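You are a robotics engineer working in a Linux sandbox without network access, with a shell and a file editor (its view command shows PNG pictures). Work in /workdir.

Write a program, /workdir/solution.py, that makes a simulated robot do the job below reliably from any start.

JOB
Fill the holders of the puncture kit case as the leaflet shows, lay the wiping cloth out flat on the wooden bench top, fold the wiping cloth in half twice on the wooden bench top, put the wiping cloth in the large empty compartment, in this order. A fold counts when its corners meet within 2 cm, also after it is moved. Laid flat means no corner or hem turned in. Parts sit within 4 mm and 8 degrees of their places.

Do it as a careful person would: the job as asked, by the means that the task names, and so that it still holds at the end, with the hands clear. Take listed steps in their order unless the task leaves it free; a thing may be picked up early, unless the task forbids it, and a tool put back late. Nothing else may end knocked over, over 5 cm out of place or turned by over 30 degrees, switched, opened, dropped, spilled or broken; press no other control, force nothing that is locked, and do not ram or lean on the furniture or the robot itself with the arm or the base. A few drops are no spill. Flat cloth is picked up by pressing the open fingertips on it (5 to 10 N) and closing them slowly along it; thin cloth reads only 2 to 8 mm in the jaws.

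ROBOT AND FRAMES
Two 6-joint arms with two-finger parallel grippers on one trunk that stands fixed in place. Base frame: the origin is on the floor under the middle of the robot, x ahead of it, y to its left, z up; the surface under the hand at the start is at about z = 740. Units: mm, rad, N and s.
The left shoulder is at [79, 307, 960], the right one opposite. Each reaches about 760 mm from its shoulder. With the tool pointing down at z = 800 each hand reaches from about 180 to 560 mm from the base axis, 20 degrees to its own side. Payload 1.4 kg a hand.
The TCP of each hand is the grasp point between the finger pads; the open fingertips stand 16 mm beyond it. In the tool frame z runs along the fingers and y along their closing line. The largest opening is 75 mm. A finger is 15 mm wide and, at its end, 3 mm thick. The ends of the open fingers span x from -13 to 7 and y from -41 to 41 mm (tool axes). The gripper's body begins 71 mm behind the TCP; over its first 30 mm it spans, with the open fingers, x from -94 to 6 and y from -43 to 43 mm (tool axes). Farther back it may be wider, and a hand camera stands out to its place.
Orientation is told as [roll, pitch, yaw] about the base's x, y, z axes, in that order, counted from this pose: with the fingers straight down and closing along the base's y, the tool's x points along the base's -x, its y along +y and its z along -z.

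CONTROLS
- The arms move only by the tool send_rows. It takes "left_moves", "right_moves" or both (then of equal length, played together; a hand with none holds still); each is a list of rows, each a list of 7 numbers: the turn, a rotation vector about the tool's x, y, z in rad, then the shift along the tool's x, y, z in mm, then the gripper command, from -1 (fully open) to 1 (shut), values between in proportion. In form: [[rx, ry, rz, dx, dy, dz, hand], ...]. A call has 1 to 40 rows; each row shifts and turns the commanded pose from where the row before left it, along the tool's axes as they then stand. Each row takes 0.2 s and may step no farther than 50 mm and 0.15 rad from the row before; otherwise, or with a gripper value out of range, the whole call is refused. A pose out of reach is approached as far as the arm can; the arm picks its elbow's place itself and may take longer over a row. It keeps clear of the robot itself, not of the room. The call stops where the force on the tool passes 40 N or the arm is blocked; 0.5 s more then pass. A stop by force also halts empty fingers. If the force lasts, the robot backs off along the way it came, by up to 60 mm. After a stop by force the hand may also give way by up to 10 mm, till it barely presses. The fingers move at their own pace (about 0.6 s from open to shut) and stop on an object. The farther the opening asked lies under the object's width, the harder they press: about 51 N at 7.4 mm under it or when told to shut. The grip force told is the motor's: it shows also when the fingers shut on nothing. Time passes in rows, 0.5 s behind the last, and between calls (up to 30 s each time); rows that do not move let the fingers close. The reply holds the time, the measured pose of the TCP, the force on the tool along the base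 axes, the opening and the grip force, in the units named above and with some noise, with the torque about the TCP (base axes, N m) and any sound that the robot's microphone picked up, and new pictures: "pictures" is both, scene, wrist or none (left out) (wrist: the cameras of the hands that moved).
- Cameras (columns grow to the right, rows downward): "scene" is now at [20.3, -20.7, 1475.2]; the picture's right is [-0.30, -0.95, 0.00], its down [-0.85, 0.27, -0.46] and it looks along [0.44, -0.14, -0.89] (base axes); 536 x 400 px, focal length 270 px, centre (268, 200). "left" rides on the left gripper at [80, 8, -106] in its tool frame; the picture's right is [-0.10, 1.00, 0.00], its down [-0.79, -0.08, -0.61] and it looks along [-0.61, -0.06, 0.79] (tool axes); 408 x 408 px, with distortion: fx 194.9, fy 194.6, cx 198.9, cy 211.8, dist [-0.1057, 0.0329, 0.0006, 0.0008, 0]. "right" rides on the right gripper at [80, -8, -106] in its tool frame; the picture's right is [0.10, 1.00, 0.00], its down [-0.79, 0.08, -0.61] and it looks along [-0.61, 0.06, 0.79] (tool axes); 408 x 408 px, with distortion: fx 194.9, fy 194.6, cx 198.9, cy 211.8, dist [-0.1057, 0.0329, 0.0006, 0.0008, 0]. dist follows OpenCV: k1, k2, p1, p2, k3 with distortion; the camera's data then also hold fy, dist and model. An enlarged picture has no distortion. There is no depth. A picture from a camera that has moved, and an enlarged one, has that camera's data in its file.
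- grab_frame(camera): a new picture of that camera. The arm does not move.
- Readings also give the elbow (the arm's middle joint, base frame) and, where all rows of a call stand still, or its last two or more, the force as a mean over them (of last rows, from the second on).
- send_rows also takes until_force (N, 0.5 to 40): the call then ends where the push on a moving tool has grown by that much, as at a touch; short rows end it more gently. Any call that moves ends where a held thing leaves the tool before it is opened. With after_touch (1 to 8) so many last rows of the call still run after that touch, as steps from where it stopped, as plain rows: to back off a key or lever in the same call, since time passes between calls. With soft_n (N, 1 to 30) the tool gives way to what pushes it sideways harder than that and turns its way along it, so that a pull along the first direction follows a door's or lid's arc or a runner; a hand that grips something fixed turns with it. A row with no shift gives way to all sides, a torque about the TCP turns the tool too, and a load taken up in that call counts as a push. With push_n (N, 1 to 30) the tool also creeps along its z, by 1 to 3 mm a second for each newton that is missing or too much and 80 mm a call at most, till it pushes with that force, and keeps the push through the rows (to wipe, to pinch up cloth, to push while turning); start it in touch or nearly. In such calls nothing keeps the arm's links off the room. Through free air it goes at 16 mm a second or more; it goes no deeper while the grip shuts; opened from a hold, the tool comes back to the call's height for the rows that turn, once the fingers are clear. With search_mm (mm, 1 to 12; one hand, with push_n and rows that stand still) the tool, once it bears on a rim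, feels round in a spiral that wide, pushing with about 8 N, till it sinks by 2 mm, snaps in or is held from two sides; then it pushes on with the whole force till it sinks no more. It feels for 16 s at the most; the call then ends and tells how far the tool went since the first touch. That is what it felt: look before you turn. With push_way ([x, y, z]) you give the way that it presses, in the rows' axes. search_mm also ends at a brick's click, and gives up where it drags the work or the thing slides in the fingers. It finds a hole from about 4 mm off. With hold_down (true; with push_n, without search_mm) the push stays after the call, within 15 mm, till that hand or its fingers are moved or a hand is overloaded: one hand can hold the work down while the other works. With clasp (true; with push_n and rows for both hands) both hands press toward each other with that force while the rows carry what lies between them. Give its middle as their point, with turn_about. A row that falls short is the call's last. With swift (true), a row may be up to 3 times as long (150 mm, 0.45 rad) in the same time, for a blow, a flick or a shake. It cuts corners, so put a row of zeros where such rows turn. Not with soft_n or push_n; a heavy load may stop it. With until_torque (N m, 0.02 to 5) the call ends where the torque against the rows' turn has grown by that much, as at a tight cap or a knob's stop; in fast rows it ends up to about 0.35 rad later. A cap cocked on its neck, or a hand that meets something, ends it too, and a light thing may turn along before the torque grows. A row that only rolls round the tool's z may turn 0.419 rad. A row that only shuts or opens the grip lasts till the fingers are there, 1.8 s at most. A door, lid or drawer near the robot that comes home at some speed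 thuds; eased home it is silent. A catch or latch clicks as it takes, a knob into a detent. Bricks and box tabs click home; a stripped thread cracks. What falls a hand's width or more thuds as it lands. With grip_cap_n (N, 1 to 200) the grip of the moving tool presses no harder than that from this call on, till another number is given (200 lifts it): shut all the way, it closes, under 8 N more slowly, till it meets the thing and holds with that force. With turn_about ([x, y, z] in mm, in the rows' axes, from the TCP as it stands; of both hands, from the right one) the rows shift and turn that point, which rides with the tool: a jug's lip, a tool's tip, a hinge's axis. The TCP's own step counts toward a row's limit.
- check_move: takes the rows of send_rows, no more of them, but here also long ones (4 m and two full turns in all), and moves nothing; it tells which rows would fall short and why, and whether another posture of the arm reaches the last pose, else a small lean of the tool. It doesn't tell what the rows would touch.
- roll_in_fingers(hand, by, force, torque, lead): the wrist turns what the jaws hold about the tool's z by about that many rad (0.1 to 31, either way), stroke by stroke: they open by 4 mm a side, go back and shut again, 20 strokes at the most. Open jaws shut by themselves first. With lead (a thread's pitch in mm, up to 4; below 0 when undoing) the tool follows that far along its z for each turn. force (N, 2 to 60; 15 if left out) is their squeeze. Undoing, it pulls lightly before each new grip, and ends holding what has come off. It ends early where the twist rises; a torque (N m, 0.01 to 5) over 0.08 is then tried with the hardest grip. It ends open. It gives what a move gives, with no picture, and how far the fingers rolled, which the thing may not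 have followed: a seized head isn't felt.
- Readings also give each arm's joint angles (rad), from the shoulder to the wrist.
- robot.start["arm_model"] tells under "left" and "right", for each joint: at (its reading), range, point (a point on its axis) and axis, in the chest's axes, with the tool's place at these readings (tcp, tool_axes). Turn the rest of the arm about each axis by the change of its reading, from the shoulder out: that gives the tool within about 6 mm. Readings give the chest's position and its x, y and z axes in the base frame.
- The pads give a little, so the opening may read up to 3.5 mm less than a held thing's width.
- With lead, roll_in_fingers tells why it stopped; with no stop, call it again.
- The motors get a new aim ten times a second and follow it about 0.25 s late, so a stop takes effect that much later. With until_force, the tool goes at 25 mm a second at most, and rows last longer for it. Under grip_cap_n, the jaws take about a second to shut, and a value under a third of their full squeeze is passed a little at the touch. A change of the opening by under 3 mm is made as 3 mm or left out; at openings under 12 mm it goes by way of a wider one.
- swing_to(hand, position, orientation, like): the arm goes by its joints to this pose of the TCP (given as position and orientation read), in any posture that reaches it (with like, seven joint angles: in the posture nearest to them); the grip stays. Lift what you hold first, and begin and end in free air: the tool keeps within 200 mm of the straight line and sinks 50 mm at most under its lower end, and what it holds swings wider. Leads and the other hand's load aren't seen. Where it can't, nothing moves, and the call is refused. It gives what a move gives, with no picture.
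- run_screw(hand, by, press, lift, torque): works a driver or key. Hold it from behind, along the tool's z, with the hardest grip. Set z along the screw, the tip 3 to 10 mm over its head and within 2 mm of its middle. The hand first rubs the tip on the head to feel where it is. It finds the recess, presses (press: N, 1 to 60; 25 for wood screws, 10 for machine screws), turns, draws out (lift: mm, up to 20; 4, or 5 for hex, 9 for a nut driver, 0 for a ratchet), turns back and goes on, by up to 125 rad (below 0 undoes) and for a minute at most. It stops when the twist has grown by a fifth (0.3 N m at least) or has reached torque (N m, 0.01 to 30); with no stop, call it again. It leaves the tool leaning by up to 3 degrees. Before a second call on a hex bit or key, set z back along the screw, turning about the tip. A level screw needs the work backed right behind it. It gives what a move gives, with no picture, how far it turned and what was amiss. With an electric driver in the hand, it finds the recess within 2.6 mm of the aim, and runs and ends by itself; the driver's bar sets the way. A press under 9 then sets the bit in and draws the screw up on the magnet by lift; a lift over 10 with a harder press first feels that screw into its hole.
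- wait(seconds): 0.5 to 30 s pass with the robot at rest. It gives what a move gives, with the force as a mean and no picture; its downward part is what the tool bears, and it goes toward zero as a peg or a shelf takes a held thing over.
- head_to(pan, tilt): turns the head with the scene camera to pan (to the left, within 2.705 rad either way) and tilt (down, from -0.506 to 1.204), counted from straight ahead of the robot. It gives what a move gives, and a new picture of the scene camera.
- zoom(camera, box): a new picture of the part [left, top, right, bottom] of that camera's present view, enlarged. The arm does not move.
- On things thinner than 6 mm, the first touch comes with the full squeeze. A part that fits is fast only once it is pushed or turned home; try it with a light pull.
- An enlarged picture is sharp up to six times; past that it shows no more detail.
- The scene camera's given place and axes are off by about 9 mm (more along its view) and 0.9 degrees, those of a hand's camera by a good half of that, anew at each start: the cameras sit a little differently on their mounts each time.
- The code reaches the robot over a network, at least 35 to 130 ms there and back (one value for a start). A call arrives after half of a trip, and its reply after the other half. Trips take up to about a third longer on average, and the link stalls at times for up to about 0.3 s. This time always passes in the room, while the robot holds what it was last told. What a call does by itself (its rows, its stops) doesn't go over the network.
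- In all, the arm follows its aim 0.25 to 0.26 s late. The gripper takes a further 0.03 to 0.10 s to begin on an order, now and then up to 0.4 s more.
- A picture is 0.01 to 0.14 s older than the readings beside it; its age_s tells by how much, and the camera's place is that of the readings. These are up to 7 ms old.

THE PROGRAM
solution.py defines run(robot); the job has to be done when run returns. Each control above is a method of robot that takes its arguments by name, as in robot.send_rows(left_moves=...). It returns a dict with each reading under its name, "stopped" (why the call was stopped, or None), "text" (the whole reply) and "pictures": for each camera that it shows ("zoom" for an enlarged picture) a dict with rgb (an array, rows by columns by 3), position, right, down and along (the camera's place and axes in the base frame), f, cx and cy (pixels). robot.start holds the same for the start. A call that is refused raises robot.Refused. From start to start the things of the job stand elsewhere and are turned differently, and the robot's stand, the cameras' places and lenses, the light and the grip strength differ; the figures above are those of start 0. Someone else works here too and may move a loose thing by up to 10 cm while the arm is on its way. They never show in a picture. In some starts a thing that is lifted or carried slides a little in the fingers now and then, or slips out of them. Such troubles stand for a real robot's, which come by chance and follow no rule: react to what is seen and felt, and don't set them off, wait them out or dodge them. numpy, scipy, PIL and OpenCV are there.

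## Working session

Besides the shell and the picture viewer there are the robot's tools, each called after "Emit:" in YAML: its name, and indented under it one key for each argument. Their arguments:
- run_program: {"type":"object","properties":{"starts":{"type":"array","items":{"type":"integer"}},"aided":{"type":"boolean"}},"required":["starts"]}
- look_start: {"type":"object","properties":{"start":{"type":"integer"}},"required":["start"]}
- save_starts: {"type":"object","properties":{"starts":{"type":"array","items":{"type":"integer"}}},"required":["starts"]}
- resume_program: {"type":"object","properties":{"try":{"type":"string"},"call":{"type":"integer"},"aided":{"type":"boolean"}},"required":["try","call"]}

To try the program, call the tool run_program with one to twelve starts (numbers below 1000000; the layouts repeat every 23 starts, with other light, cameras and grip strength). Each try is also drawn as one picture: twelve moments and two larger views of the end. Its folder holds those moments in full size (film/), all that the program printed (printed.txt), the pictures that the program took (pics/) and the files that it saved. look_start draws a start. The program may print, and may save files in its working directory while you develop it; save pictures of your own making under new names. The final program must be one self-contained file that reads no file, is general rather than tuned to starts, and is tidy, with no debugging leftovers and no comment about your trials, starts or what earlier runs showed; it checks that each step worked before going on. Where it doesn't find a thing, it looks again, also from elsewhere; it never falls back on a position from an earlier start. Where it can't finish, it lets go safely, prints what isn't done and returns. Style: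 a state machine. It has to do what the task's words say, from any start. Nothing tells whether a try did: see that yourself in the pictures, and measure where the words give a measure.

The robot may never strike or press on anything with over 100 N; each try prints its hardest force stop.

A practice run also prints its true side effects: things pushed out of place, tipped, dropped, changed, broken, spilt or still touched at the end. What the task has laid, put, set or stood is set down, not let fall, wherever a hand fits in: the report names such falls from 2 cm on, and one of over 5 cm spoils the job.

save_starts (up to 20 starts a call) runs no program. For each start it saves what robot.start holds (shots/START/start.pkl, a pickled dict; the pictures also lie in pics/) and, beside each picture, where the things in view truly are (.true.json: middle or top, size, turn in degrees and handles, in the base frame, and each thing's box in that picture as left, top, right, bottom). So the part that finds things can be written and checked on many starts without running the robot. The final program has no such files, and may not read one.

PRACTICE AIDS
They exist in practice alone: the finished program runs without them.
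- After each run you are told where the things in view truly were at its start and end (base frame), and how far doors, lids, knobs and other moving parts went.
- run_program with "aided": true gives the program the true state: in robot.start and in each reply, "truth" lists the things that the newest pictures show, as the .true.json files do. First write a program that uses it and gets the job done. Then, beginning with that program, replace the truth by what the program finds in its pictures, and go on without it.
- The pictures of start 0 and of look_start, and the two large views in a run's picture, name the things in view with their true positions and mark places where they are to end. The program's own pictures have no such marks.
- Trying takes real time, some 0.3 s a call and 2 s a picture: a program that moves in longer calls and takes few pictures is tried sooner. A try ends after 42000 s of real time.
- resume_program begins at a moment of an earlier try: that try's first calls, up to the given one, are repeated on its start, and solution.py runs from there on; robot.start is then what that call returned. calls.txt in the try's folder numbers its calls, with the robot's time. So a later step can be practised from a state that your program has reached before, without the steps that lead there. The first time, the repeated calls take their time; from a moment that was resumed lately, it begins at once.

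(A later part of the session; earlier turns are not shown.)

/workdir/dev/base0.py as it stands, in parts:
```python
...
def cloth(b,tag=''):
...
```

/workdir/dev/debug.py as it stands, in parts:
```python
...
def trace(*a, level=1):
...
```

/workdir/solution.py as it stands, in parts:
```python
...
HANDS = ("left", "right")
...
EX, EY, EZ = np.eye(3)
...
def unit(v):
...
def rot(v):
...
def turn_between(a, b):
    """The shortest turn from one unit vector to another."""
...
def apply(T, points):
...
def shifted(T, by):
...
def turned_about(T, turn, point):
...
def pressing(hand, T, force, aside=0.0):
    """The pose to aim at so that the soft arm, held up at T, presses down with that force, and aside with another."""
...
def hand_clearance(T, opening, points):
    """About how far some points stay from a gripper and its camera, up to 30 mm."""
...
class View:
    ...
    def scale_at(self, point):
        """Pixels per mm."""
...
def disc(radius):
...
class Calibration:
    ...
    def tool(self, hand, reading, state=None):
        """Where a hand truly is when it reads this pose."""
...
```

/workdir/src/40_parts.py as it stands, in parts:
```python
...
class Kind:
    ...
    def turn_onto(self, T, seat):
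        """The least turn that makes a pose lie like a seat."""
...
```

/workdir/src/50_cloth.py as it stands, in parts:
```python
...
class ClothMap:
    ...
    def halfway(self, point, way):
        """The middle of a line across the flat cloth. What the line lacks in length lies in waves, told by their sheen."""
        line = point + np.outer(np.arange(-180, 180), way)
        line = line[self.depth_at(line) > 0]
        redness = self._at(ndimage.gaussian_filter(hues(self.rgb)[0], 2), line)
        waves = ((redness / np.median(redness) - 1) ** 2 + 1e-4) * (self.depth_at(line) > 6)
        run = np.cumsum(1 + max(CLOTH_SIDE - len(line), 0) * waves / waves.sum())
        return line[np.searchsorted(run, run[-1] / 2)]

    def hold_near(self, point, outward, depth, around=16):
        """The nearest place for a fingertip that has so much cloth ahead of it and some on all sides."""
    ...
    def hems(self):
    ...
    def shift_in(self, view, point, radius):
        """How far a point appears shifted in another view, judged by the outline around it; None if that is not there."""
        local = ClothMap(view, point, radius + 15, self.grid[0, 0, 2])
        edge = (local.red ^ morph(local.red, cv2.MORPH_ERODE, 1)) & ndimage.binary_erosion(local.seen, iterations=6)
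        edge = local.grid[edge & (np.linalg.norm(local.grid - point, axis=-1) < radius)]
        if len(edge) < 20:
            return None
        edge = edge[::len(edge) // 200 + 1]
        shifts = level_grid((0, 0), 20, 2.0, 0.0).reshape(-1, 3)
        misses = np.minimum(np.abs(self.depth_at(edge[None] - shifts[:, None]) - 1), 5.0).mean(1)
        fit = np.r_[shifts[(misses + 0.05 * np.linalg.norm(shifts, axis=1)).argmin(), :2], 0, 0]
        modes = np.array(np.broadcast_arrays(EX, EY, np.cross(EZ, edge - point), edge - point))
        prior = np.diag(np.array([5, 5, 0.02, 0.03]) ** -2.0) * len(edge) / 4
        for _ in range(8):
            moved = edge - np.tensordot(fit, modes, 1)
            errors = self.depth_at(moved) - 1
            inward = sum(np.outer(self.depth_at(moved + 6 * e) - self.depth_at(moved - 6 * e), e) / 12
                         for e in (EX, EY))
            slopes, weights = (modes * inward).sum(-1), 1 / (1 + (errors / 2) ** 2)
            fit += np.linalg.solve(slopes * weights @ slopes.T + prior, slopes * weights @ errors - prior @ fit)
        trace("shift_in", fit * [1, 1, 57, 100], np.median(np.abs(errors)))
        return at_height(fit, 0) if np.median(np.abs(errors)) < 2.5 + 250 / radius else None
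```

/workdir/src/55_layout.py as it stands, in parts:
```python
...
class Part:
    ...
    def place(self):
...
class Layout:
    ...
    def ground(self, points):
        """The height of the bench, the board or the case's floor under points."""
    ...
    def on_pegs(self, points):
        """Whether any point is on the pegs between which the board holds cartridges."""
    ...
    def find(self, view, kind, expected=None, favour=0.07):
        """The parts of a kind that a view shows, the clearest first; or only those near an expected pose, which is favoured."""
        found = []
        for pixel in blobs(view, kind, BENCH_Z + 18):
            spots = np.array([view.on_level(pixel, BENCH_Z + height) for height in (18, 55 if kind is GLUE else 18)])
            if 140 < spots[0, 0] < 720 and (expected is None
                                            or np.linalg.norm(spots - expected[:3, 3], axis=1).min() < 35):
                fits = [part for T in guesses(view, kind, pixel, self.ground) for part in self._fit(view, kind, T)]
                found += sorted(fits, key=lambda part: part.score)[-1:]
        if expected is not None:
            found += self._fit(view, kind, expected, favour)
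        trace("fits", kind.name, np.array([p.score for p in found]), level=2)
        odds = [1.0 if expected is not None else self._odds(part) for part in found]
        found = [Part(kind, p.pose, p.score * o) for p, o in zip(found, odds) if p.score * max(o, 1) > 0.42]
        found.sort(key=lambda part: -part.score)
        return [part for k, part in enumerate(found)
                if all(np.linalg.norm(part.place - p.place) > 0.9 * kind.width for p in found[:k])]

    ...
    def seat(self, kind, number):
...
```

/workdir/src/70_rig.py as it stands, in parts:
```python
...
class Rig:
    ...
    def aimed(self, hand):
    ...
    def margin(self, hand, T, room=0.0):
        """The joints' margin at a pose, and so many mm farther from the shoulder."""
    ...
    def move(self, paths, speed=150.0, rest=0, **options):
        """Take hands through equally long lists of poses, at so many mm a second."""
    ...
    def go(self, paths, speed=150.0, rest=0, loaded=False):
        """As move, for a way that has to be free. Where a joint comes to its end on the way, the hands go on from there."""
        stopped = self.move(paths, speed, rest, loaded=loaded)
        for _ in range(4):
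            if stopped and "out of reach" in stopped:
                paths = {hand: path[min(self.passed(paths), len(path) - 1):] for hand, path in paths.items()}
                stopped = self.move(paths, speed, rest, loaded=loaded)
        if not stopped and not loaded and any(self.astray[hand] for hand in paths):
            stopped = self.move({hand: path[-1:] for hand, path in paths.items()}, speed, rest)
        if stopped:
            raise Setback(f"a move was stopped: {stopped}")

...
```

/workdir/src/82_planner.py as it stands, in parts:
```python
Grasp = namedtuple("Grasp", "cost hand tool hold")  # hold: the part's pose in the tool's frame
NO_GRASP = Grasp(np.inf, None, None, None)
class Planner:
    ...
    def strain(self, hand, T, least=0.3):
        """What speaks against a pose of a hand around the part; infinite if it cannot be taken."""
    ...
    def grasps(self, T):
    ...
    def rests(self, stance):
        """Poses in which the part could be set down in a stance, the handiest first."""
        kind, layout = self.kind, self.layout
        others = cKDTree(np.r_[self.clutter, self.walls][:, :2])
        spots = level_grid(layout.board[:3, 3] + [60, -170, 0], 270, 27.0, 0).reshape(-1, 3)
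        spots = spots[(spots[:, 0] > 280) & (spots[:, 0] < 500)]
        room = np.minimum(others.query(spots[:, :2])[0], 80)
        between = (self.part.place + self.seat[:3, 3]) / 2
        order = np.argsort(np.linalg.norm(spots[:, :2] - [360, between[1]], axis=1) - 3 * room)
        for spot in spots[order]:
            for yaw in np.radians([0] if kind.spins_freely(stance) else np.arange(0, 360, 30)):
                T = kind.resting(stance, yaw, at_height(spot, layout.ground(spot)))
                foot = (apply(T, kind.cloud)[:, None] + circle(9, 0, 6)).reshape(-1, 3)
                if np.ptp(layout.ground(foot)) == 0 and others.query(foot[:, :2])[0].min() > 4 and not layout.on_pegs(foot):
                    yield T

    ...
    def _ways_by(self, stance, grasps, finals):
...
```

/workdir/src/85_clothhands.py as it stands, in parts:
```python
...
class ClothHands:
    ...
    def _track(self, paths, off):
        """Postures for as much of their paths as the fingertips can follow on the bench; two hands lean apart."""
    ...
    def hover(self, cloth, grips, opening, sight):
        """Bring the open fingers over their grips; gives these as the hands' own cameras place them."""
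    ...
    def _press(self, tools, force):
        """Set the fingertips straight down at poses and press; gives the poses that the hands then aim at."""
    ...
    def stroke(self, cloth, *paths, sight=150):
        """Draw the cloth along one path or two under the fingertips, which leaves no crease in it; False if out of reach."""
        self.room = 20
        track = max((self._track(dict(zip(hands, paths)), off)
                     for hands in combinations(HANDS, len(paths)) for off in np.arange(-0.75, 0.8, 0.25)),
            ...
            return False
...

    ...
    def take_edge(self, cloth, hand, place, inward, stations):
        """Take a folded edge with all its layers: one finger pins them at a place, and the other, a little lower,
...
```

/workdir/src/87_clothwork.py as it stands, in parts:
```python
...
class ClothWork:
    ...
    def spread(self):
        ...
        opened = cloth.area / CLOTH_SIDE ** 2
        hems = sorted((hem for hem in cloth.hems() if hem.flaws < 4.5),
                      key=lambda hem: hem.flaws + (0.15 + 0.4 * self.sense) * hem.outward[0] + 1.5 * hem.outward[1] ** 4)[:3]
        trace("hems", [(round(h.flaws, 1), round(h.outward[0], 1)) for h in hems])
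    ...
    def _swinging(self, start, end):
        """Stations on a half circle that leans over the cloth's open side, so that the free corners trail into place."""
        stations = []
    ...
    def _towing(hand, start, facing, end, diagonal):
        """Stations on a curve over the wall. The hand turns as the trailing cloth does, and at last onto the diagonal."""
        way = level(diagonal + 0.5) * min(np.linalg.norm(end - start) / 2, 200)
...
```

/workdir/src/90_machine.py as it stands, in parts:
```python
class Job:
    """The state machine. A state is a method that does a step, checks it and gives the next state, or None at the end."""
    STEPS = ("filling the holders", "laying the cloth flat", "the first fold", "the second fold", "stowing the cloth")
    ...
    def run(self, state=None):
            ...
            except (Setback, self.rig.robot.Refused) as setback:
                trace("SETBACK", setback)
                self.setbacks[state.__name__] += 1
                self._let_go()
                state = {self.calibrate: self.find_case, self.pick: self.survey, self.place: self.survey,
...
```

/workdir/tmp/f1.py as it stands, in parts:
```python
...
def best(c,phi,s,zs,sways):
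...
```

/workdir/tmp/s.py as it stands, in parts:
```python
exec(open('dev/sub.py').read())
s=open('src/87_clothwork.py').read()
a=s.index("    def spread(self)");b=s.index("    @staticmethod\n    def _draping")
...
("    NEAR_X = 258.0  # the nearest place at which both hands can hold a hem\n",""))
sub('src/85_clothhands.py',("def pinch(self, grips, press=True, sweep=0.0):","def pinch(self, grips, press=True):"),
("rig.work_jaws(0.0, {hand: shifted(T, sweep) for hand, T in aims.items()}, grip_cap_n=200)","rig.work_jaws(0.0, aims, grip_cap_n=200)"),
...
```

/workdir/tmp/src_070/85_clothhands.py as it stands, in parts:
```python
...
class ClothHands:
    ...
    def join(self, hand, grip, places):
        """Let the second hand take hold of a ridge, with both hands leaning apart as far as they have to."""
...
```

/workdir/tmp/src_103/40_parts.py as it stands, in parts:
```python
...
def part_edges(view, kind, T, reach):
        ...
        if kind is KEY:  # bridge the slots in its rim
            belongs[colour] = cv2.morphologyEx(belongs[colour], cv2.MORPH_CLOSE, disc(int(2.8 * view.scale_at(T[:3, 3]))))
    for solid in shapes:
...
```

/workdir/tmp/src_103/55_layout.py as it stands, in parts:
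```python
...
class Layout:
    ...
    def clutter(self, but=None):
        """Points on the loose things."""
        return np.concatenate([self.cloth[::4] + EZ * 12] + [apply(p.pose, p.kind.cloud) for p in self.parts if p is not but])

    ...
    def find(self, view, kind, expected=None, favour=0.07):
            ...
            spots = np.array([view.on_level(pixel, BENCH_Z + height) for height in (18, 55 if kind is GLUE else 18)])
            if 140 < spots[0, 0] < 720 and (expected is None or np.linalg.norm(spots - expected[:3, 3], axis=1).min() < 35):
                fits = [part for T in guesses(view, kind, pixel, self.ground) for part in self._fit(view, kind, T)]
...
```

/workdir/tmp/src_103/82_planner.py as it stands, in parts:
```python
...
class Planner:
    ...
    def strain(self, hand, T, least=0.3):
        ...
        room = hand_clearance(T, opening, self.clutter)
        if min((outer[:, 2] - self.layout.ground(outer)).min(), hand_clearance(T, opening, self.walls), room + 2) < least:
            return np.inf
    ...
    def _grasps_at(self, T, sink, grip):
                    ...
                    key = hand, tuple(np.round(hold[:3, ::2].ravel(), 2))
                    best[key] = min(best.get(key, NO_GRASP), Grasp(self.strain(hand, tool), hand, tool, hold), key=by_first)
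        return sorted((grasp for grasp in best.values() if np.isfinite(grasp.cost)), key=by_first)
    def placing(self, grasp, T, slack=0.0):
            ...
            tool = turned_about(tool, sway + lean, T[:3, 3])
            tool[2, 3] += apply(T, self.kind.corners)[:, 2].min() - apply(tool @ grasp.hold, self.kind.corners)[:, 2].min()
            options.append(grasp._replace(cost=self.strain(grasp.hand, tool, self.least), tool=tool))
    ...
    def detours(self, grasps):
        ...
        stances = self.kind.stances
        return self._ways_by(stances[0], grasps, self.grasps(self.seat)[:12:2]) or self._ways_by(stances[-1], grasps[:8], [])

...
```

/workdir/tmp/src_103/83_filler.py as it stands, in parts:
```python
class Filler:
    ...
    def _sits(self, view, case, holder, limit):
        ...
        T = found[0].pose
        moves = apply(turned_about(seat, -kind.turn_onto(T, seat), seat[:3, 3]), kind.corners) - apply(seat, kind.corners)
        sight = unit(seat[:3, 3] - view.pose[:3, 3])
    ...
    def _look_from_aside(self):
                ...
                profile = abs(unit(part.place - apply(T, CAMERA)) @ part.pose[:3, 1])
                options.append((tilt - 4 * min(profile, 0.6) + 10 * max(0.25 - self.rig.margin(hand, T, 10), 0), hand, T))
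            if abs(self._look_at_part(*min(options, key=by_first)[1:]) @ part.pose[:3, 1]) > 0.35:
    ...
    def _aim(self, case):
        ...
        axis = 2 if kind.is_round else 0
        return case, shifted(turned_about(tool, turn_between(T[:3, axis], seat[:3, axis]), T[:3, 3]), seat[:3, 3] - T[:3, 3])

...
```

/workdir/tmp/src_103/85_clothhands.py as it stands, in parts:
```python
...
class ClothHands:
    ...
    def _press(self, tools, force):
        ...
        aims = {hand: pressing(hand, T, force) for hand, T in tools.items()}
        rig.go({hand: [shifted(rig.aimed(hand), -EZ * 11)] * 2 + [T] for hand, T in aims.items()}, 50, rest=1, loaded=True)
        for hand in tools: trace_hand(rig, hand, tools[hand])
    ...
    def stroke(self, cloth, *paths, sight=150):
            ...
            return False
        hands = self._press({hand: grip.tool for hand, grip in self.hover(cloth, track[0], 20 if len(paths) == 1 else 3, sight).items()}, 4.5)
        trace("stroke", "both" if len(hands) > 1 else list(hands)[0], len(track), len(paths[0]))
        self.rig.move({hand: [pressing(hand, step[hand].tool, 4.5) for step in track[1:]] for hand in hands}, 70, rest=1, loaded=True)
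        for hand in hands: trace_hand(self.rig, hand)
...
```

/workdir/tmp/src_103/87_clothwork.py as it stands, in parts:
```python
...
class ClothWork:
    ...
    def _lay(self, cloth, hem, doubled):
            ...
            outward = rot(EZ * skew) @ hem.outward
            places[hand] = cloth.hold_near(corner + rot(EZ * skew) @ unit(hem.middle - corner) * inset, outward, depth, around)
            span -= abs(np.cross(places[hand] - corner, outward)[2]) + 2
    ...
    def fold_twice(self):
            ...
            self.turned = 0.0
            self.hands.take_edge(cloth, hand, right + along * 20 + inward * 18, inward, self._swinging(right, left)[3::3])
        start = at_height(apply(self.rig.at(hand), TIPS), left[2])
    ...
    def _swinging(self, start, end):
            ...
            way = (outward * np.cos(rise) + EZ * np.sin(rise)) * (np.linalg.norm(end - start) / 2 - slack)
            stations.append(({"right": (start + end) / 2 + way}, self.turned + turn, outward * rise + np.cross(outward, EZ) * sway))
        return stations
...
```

```bash
cd /workdir && cat dev/sub.py && cat > tmp/ed.py <<'E'
import re
def sub(p,*prs):
    s=open(p).read()
    for a,b in prs:
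        pat=r'\s+'.join(map(re.escape,a.split()));m=re.findall(pat,s);assert len(m)==1,(p,a,len(m))
        s=re.sub(pat,lambda _:b,s)
    open(p,'w').write(s)
sub('src/40_parts.py',('belongs[colour] = cv2.morphologyEx(belongs[colour], cv2.MORPH_CLOSE, disc(int(2.8 * view.scale_at(T[:3, 3]))))',
 'bridge = disc(int(2.8 * view.scale_at(T[:3, 3])))\n            belongs[colour] = cv2.morphologyEx(belongs[colour], cv2.MORPH_CLOSE, bridge)'))
sub('src/50_cloth.py',('What the line lacks in length lies in waves, told by their sheen.','The length that it lacks lies in waves, told by their sheen.'),
 ('How far a point appears shifted in another view, judged by the outline around it; None if that is not there.','How far a point appears shifted in another view, judged by the outline around it; None if that is gone.'))
sub('src/55_layout.py',('return np.concatenate([self.cloth[::4] + EZ * 12] + [apply(p.pose, p.kind.cloud) for p in self.parts if p is not but])',
 'clouds = [apply(part.pose, part.kind.cloud) for part in self.parts if part is not but]\n        return np.concatenate([self.cloth[::4] + EZ * 12] + clouds)'),
 ('The parts of a kind that a view shows, the clearest first; or only those near an expected pose, which is favoured.','The parts of a kind in a view, the clearest first; or only those near an expected pose, which is favoured.'),
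 ('if 140 < spots[0, 0] < 720 and (expected is None or np.linalg.norm(spots - expected[:3, 3], axis=1).min() < 35):',
  'near = expected is None or np.linalg.norm(spots - expected[:3, 3], axis=1).min() < 35\n            if near and 140 < spots[0, 0] < 720:'))
sub('src/70_rig.py',('Where a joint comes to its end on the way, the hands go on from there.','Where a joint comes to its end, the hands go on from there.'))
sub('src/82_planner.py',('if min((outer[:, 2] - self.layout.ground(outer)).min(), hand_clearance(T, opening, self.walls), room + 2) < least:',
 'over_ground = (outer[:, 2] - self.layout.ground(outer)).min()\n        if min(over_ground, hand_clearance(T, opening, self.walls), room + 2) < least:'),
 ('best[key] = min(best.get(key, NO_GRASP), Grasp(self.strain(hand, tool), hand, tool, hold), key=by_first)',
  'grasp = Grasp(self.strain(hand, tool), hand, tool, hold)\n                    best[key] = min(best.get(key, NO_GRASP), grasp, key=by_first)'),
 ('tool[2, 3] += apply(T, self.kind.corners)[:, 2].min() - apply(tool @ grasp.hold, self.kind.corners)[:, 2].min()',
  'wanted, held = (apply(S, self.kind.corners)[:, 2].min() for S in (T, tool @ grasp.hold))\n            tool[2, 3] += wanted - held'),
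 ('if np.ptp(layout.ground(foot)) == 0 and others.query(foot[:, :2])[0].min() > 4 and not layout.on_pegs(foot):',
  'even = np.ptp(layout.ground(foot)) == 0 and not layout.on_pegs(foot)\n                if even and others.query(foot[:, :2])[0].min() > 4:'),
 ('return self._ways_by(stances[0], grasps, self.grasps(self.seat)[:12:2]) or self._ways_by(stances[-1], grasps[:8], [])',
  'return (self._ways_by(stances[0], grasps, self.grasps(self.seat)[:12:2])\n                or self._ways_by(stances[-1], grasps[:8], []))'))
sub('src/83_filler.py',('moves = apply(turned_about(seat, -kind.turn_onto(T, seat), seat[:3, 3]), kind.corners) - apply(seat, kind.corners)',
 'askew = turned_about(seat, -kind.turn_onto(T, seat), seat[:3, 3])\n        moves = apply(askew, kind.corners) - apply(seat, kind.corners)'),
 ('options.append((tilt - 4 * min(profile, 0.6) + 10 * max(0.25 - self.rig.margin(hand, T, 10), 0), hand, T))',
  'strain = max(0.25 - self.rig.margin(hand, T, 10), 0)\n                options.append((tilt - 4 * min(profile, 0.6) + 10 * strain, hand, T))'),
 ('return case, shifted(turned_about(tool, turn_between(T[:3, axis], seat[:3, axis]), T[:3, 3]), seat[:3, 3] - T[:3, 3])',
  'aligned = turned_about(tool, turn_between(T[:3, axis], seat[:3, axis]), T[:3, 3])\n        return case, shifted(aligned, seat[:3, 3] - T[:3, 3])'))
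sub('src/85_clothhands.py',('rig.go({hand: [shifted(rig.aimed(hand), -EZ * 11)] * 2 + [T] for hand, T in aims.items()}, 50, rest=1, loaded=True)',
 'paths = {hand: [shifted(rig.aimed(hand), -EZ * 11)] * 2 + [T] for hand, T in aims.items()}\n        rig.go(paths, 50, rest=1, loaded=True)'),
 ('which leaves no crease in it; False','which leaves no crease; False'),
 ('track = max((self._track(dict(zip(hands, paths)), off) for hands in combinations(HANDS, len(paths)) for off in np.arange(-0.75, 0.8, 0.25)), key=lambda track: len(track) - max((grip.cost for step in track for grip in step.values()), default=0) / 3)',
  'tracks = [self._track(dict(zip(hands, paths)), off)\n                  for hands in combinations(HANDS, len(paths)) for off in np.arange(-0.75, 0.8, 0.25)]\n        track = max(tracks, key=lambda t: len(t) - max((g.cost for step in t for g in step.values()), default=0) / 3)'),
 ('hands = self._press({hand: grip.tool for hand, grip in self.hover(cloth, track[0], 20 if len(paths) == 1 else 3, sight).items()}, 4.5)',
  'grips = self.hover(cloth, track[0], 20 if len(paths) == 1 else 3, sight)\n        hands = self._press({hand: grip.tool for hand, grip in grips.items()}, 4.5)'),
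 ('self.rig.move({hand: [pressing(hand, step[hand].tool, 4.5) for step in track[1:]] for hand in hands}, 70, rest=1, loaded=True)',
  'pressed = {hand: [pressing(hand, step[hand].tool, 4.5) for step in track[1:]] for hand in hands}\n        self.rig.move(pressed, 70, rest=1, loaded=True)'))
sub('src/87_clothwork.py',('hems = sorted((hem for hem in cloth.hems() if hem.flaws < 4.5), key=lambda hem: hem.flaws + (0.15 + 0.4 * self.sense) * hem.outward[0] + 1.5 * hem.outward[1] ** 4)[:3]',
 'hems = sorted((hem for hem in cloth.hems() if hem.flaws < 4.5),\n                      key=lambda h: h.flaws + (0.15 + 0.4 * self.sense) * h.outward[0] + 1.5 * h.outward[1] ** 4)[:3]'),
 ('so that the near hem trails straight behind it."""  inner','so that the near hem trails straight."""\n        inner'),
 ('places[hand] = cloth.hold_near(corner + rot(EZ * skew) @ unit(hem.middle - corner) * inset, outward, depth, around)',
  'on_hem = corner + rot(EZ * skew) @ unit(hem.middle - corner) * inset\n            places[hand] = cloth.hold_near(on_hem, outward, depth, around)'),
 ('self.hands.take_edge(cloth, hand, right + along * 20 + inward * 18, inward, self._swinging(right, left)[3::3])',
  'swing = self._swinging(right, left)\n            self.hands.take_edge(cloth, hand, right + along * 20 + inward * 18, inward, swing[3::3])'),
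 ("Stations on a half circle that leans over the cloth's open side, so that the free corners trail into place.","Stations on a half circle that leans over the open side, so that the free corners trail into place."),
 ('stations.append(({"right": (start + end) / 2 + way}, self.turned + turn, outward * rise + np.cross(outward, EZ) * sway))',
  'lean = outward * rise + np.cross(outward, EZ) * sway\n            stations.append(({"right": (start + end) / 2 + way}, self.turned + turn, lean))'),
 ('as the trailing cloth does, and at last onto the diagonal','with the trailing cloth, and at last onto the diagonal'))
sub('src/90_machine.py',('A state is a method that does a step, checks it and gives the next state, or None at the end.','A state is a method that does a step, checks it and gives the next state, or None.'))
E
python3 tmp/ed.py && head -8 tmp/ed.py > dev/sub2.py && sed -i '$d' dev/sub2.py && python3 dev/release.py && python3 dev/lint.py; sed -n 55,72p src/82*; grep -n "misfit" solution.py
```

```text
def sub(p,*pairs):
    s=open(p).read()
    for a,b in pairs:
        assert a in s,a
        s=s.replace(a,b)
    open(p,'w').write(s)
def between(p,a,b,new):
    s=open(p).read();i=s.index(a);j=s.index(b,i) if b else len(s)
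    open(p,'w').write(s[:i]+new+s[j:])
2798 lines
unused ['_', '__init__']
pinch unused set() missing {'PRESS'}
run unused {'setback'} missing set()
long 0 trailing []
                    grasp = Grasp(self.strain(hand, tool), hand, tool, hold)
                    best[key] = min(best.get(key, NO_GRASP), grasp, key=by_first)
        return sorted((grasp for grasp in best.values() if np.isfinite(grasp.cost)), key=by_first)

    def placing(self, grasp, T, slack=0.0):
        """The best way to bring a part that is held so to a pose, or to lean off it by some slack."""
        options = []
        for variant in self.kind.variants(T):
            tool = variant @ inverse(grasp.hold)
            sway = turn_between(tool[:3, 1], level(heading(tool[:3, 1])))
            sway = unit(sway) * min(np.linalg.norm(sway), 0.05 + 2 * slack + (0.2 + 2.5 * slack) * (self.kind is LEVER))
            lean = turn_between(tool[:3, 2], -EZ)
            lean = unit(lean) * np.clip(np.linalg.norm(lean) - 0.6, 0, slack * (self.kind is GLUE))
            tool = turned_about(tool, sway + lean, T[:3, 3])
            wanted, held = (apply(S, self.kind.corners)[:, 2].min() for S in (T, tool @ grasp.hold))
            tool[2, 3] += wanted - held
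            options.append(grasp._replace(cost=self.strain(grasp.hand, tool, self.least), tool=tool))
        return min(options, key=by_first)
1283:        misfit = surprise @ weight @ surprise
1284:        if misfit > 60:
```

```bash
cd /workdir && cat dev/sub2.py && python3 - <<'E'
exec(open('dev/sub.py').read())
sub('src/90_machine.py',('''                trace("SETBACK", setback)
''','''                trace("SETBACK", setback)
                print(f"Setback in {state.__name__}: {setback}")
'''))
E
python3 dev/release.py && python3 dev/lint.py && python3 -c "import solution" && cat dev/k.py dev/g.py
```

```text
import re
def sub(p,*prs):
    s=open(p).read()
    for a,b in prs:
        pat=r'\s+'.join(map(re.escape,a.split()));m=re.findall(pat,s);assert len(m)==1,(p,a,len(m))
        s=re.sub(pat,lambda _:b,s)
    open(p,'w').write(s)
2799 lines
unused ['_', '__init__']
pinch unused set() missing {'PRESS'}
long 0 trailing []
# compact cloth log
import sys,re
for d in sys.argv[1:]:
    out=[];last=None
    for l in open(d+'/printed.txt'):
        m=re.match(r'\[(\d+) \d+s\] (.*)',l.strip())
        if l.startswith(('CRASH','Not done','The kit')): out.append(l.strip()[:300])
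        if not m: continue
        n,t=m.groups()
        if t.startswith('SETBACK'): out.append(n+' !'+t[8:70])
        elif t.startswith('STATE') and t[6:] in('fold_once','fold_twice','stow','reopen'): out.append('\n  @'+n+t[5:])
        elif t.startswith('stroke'): out.append('S'+t[7]+'/'.join(t.split()[2:4]))
        elif t.startswith('pinch') and not 1.6<float(t.split()[-1])<3: out.append('w'+t.split()[-1])
        elif t.startswith('CLOTH'):
            t=t[6:];m=re.match(r'(\d+) u (\S+)',t)
            if m:
                if (m[1],m[2])!=last: out.append('[%s %sk u%s]'%(n,m[1],m[2]) if int(m[1])>60 else '[%s %sk]'%(n,m[1]))
                last=m[1],m[2]
            elif t.startswith('lay '): out.append('L')
            elif t.startswith(('hang','laid','gripped','smooth','stretch')): pass
            else: out.append(t)
    print(d.split('start')[1]+':',' '.join(out))
# corner offsets of the top layers (1, 2) against the bottom ones, in the packet's frame: at each look from the stow on
exec(open('dev/off.py').read())
import re
def rel(f):
    rgb,P,fo,ce,c,off=pickle.load(open(f,'rb'))
    if not c: return None
    k=np.array(c[0]['own_corners'],float);m=np.array(c[0]['centre'],float)
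    return k,m
for d in sorted(sys.argv[1:],key=lambda d:int(d.split('start')[1])%23):
    st=sorted(glob.glob(d+'/*_jstow.pkl'))
    if not st: continue
    n=int(st[0].split('/')[-1][:4]);s=int(d.split('start')[1])
    fs=[f for f in sorted(glob.glob(d+'/*_v.pkl')) if int(f.split('/')[-1][:4])>=n]
    out=[];last=None
    for k,m in [r for r in map(rel,fs) if r is not None]:
        b=(k[0]+k[3])/2;yaw=heading(b-m)-np.pi/4;q=(k-at_height(b,k[:,2].min()))@rot(EZ*yaw)
        if last is None or np.abs(q-last).max()>1.2: out.append('%2d:'%np.linalg.norm(k[:,None]-k,axis=-1).max().round()+'|'.join('%d %d %d'%tuple(p) for p in np.round(q[1:3])))
        last=q
    w=re.findall(r'pinch right \S+ \S+ (\S+)',open(d+'/printed.txt').read())
    print('%d L%d'%(s,s%23),' > '.join(out[:5]),'w'+w[-1])
```

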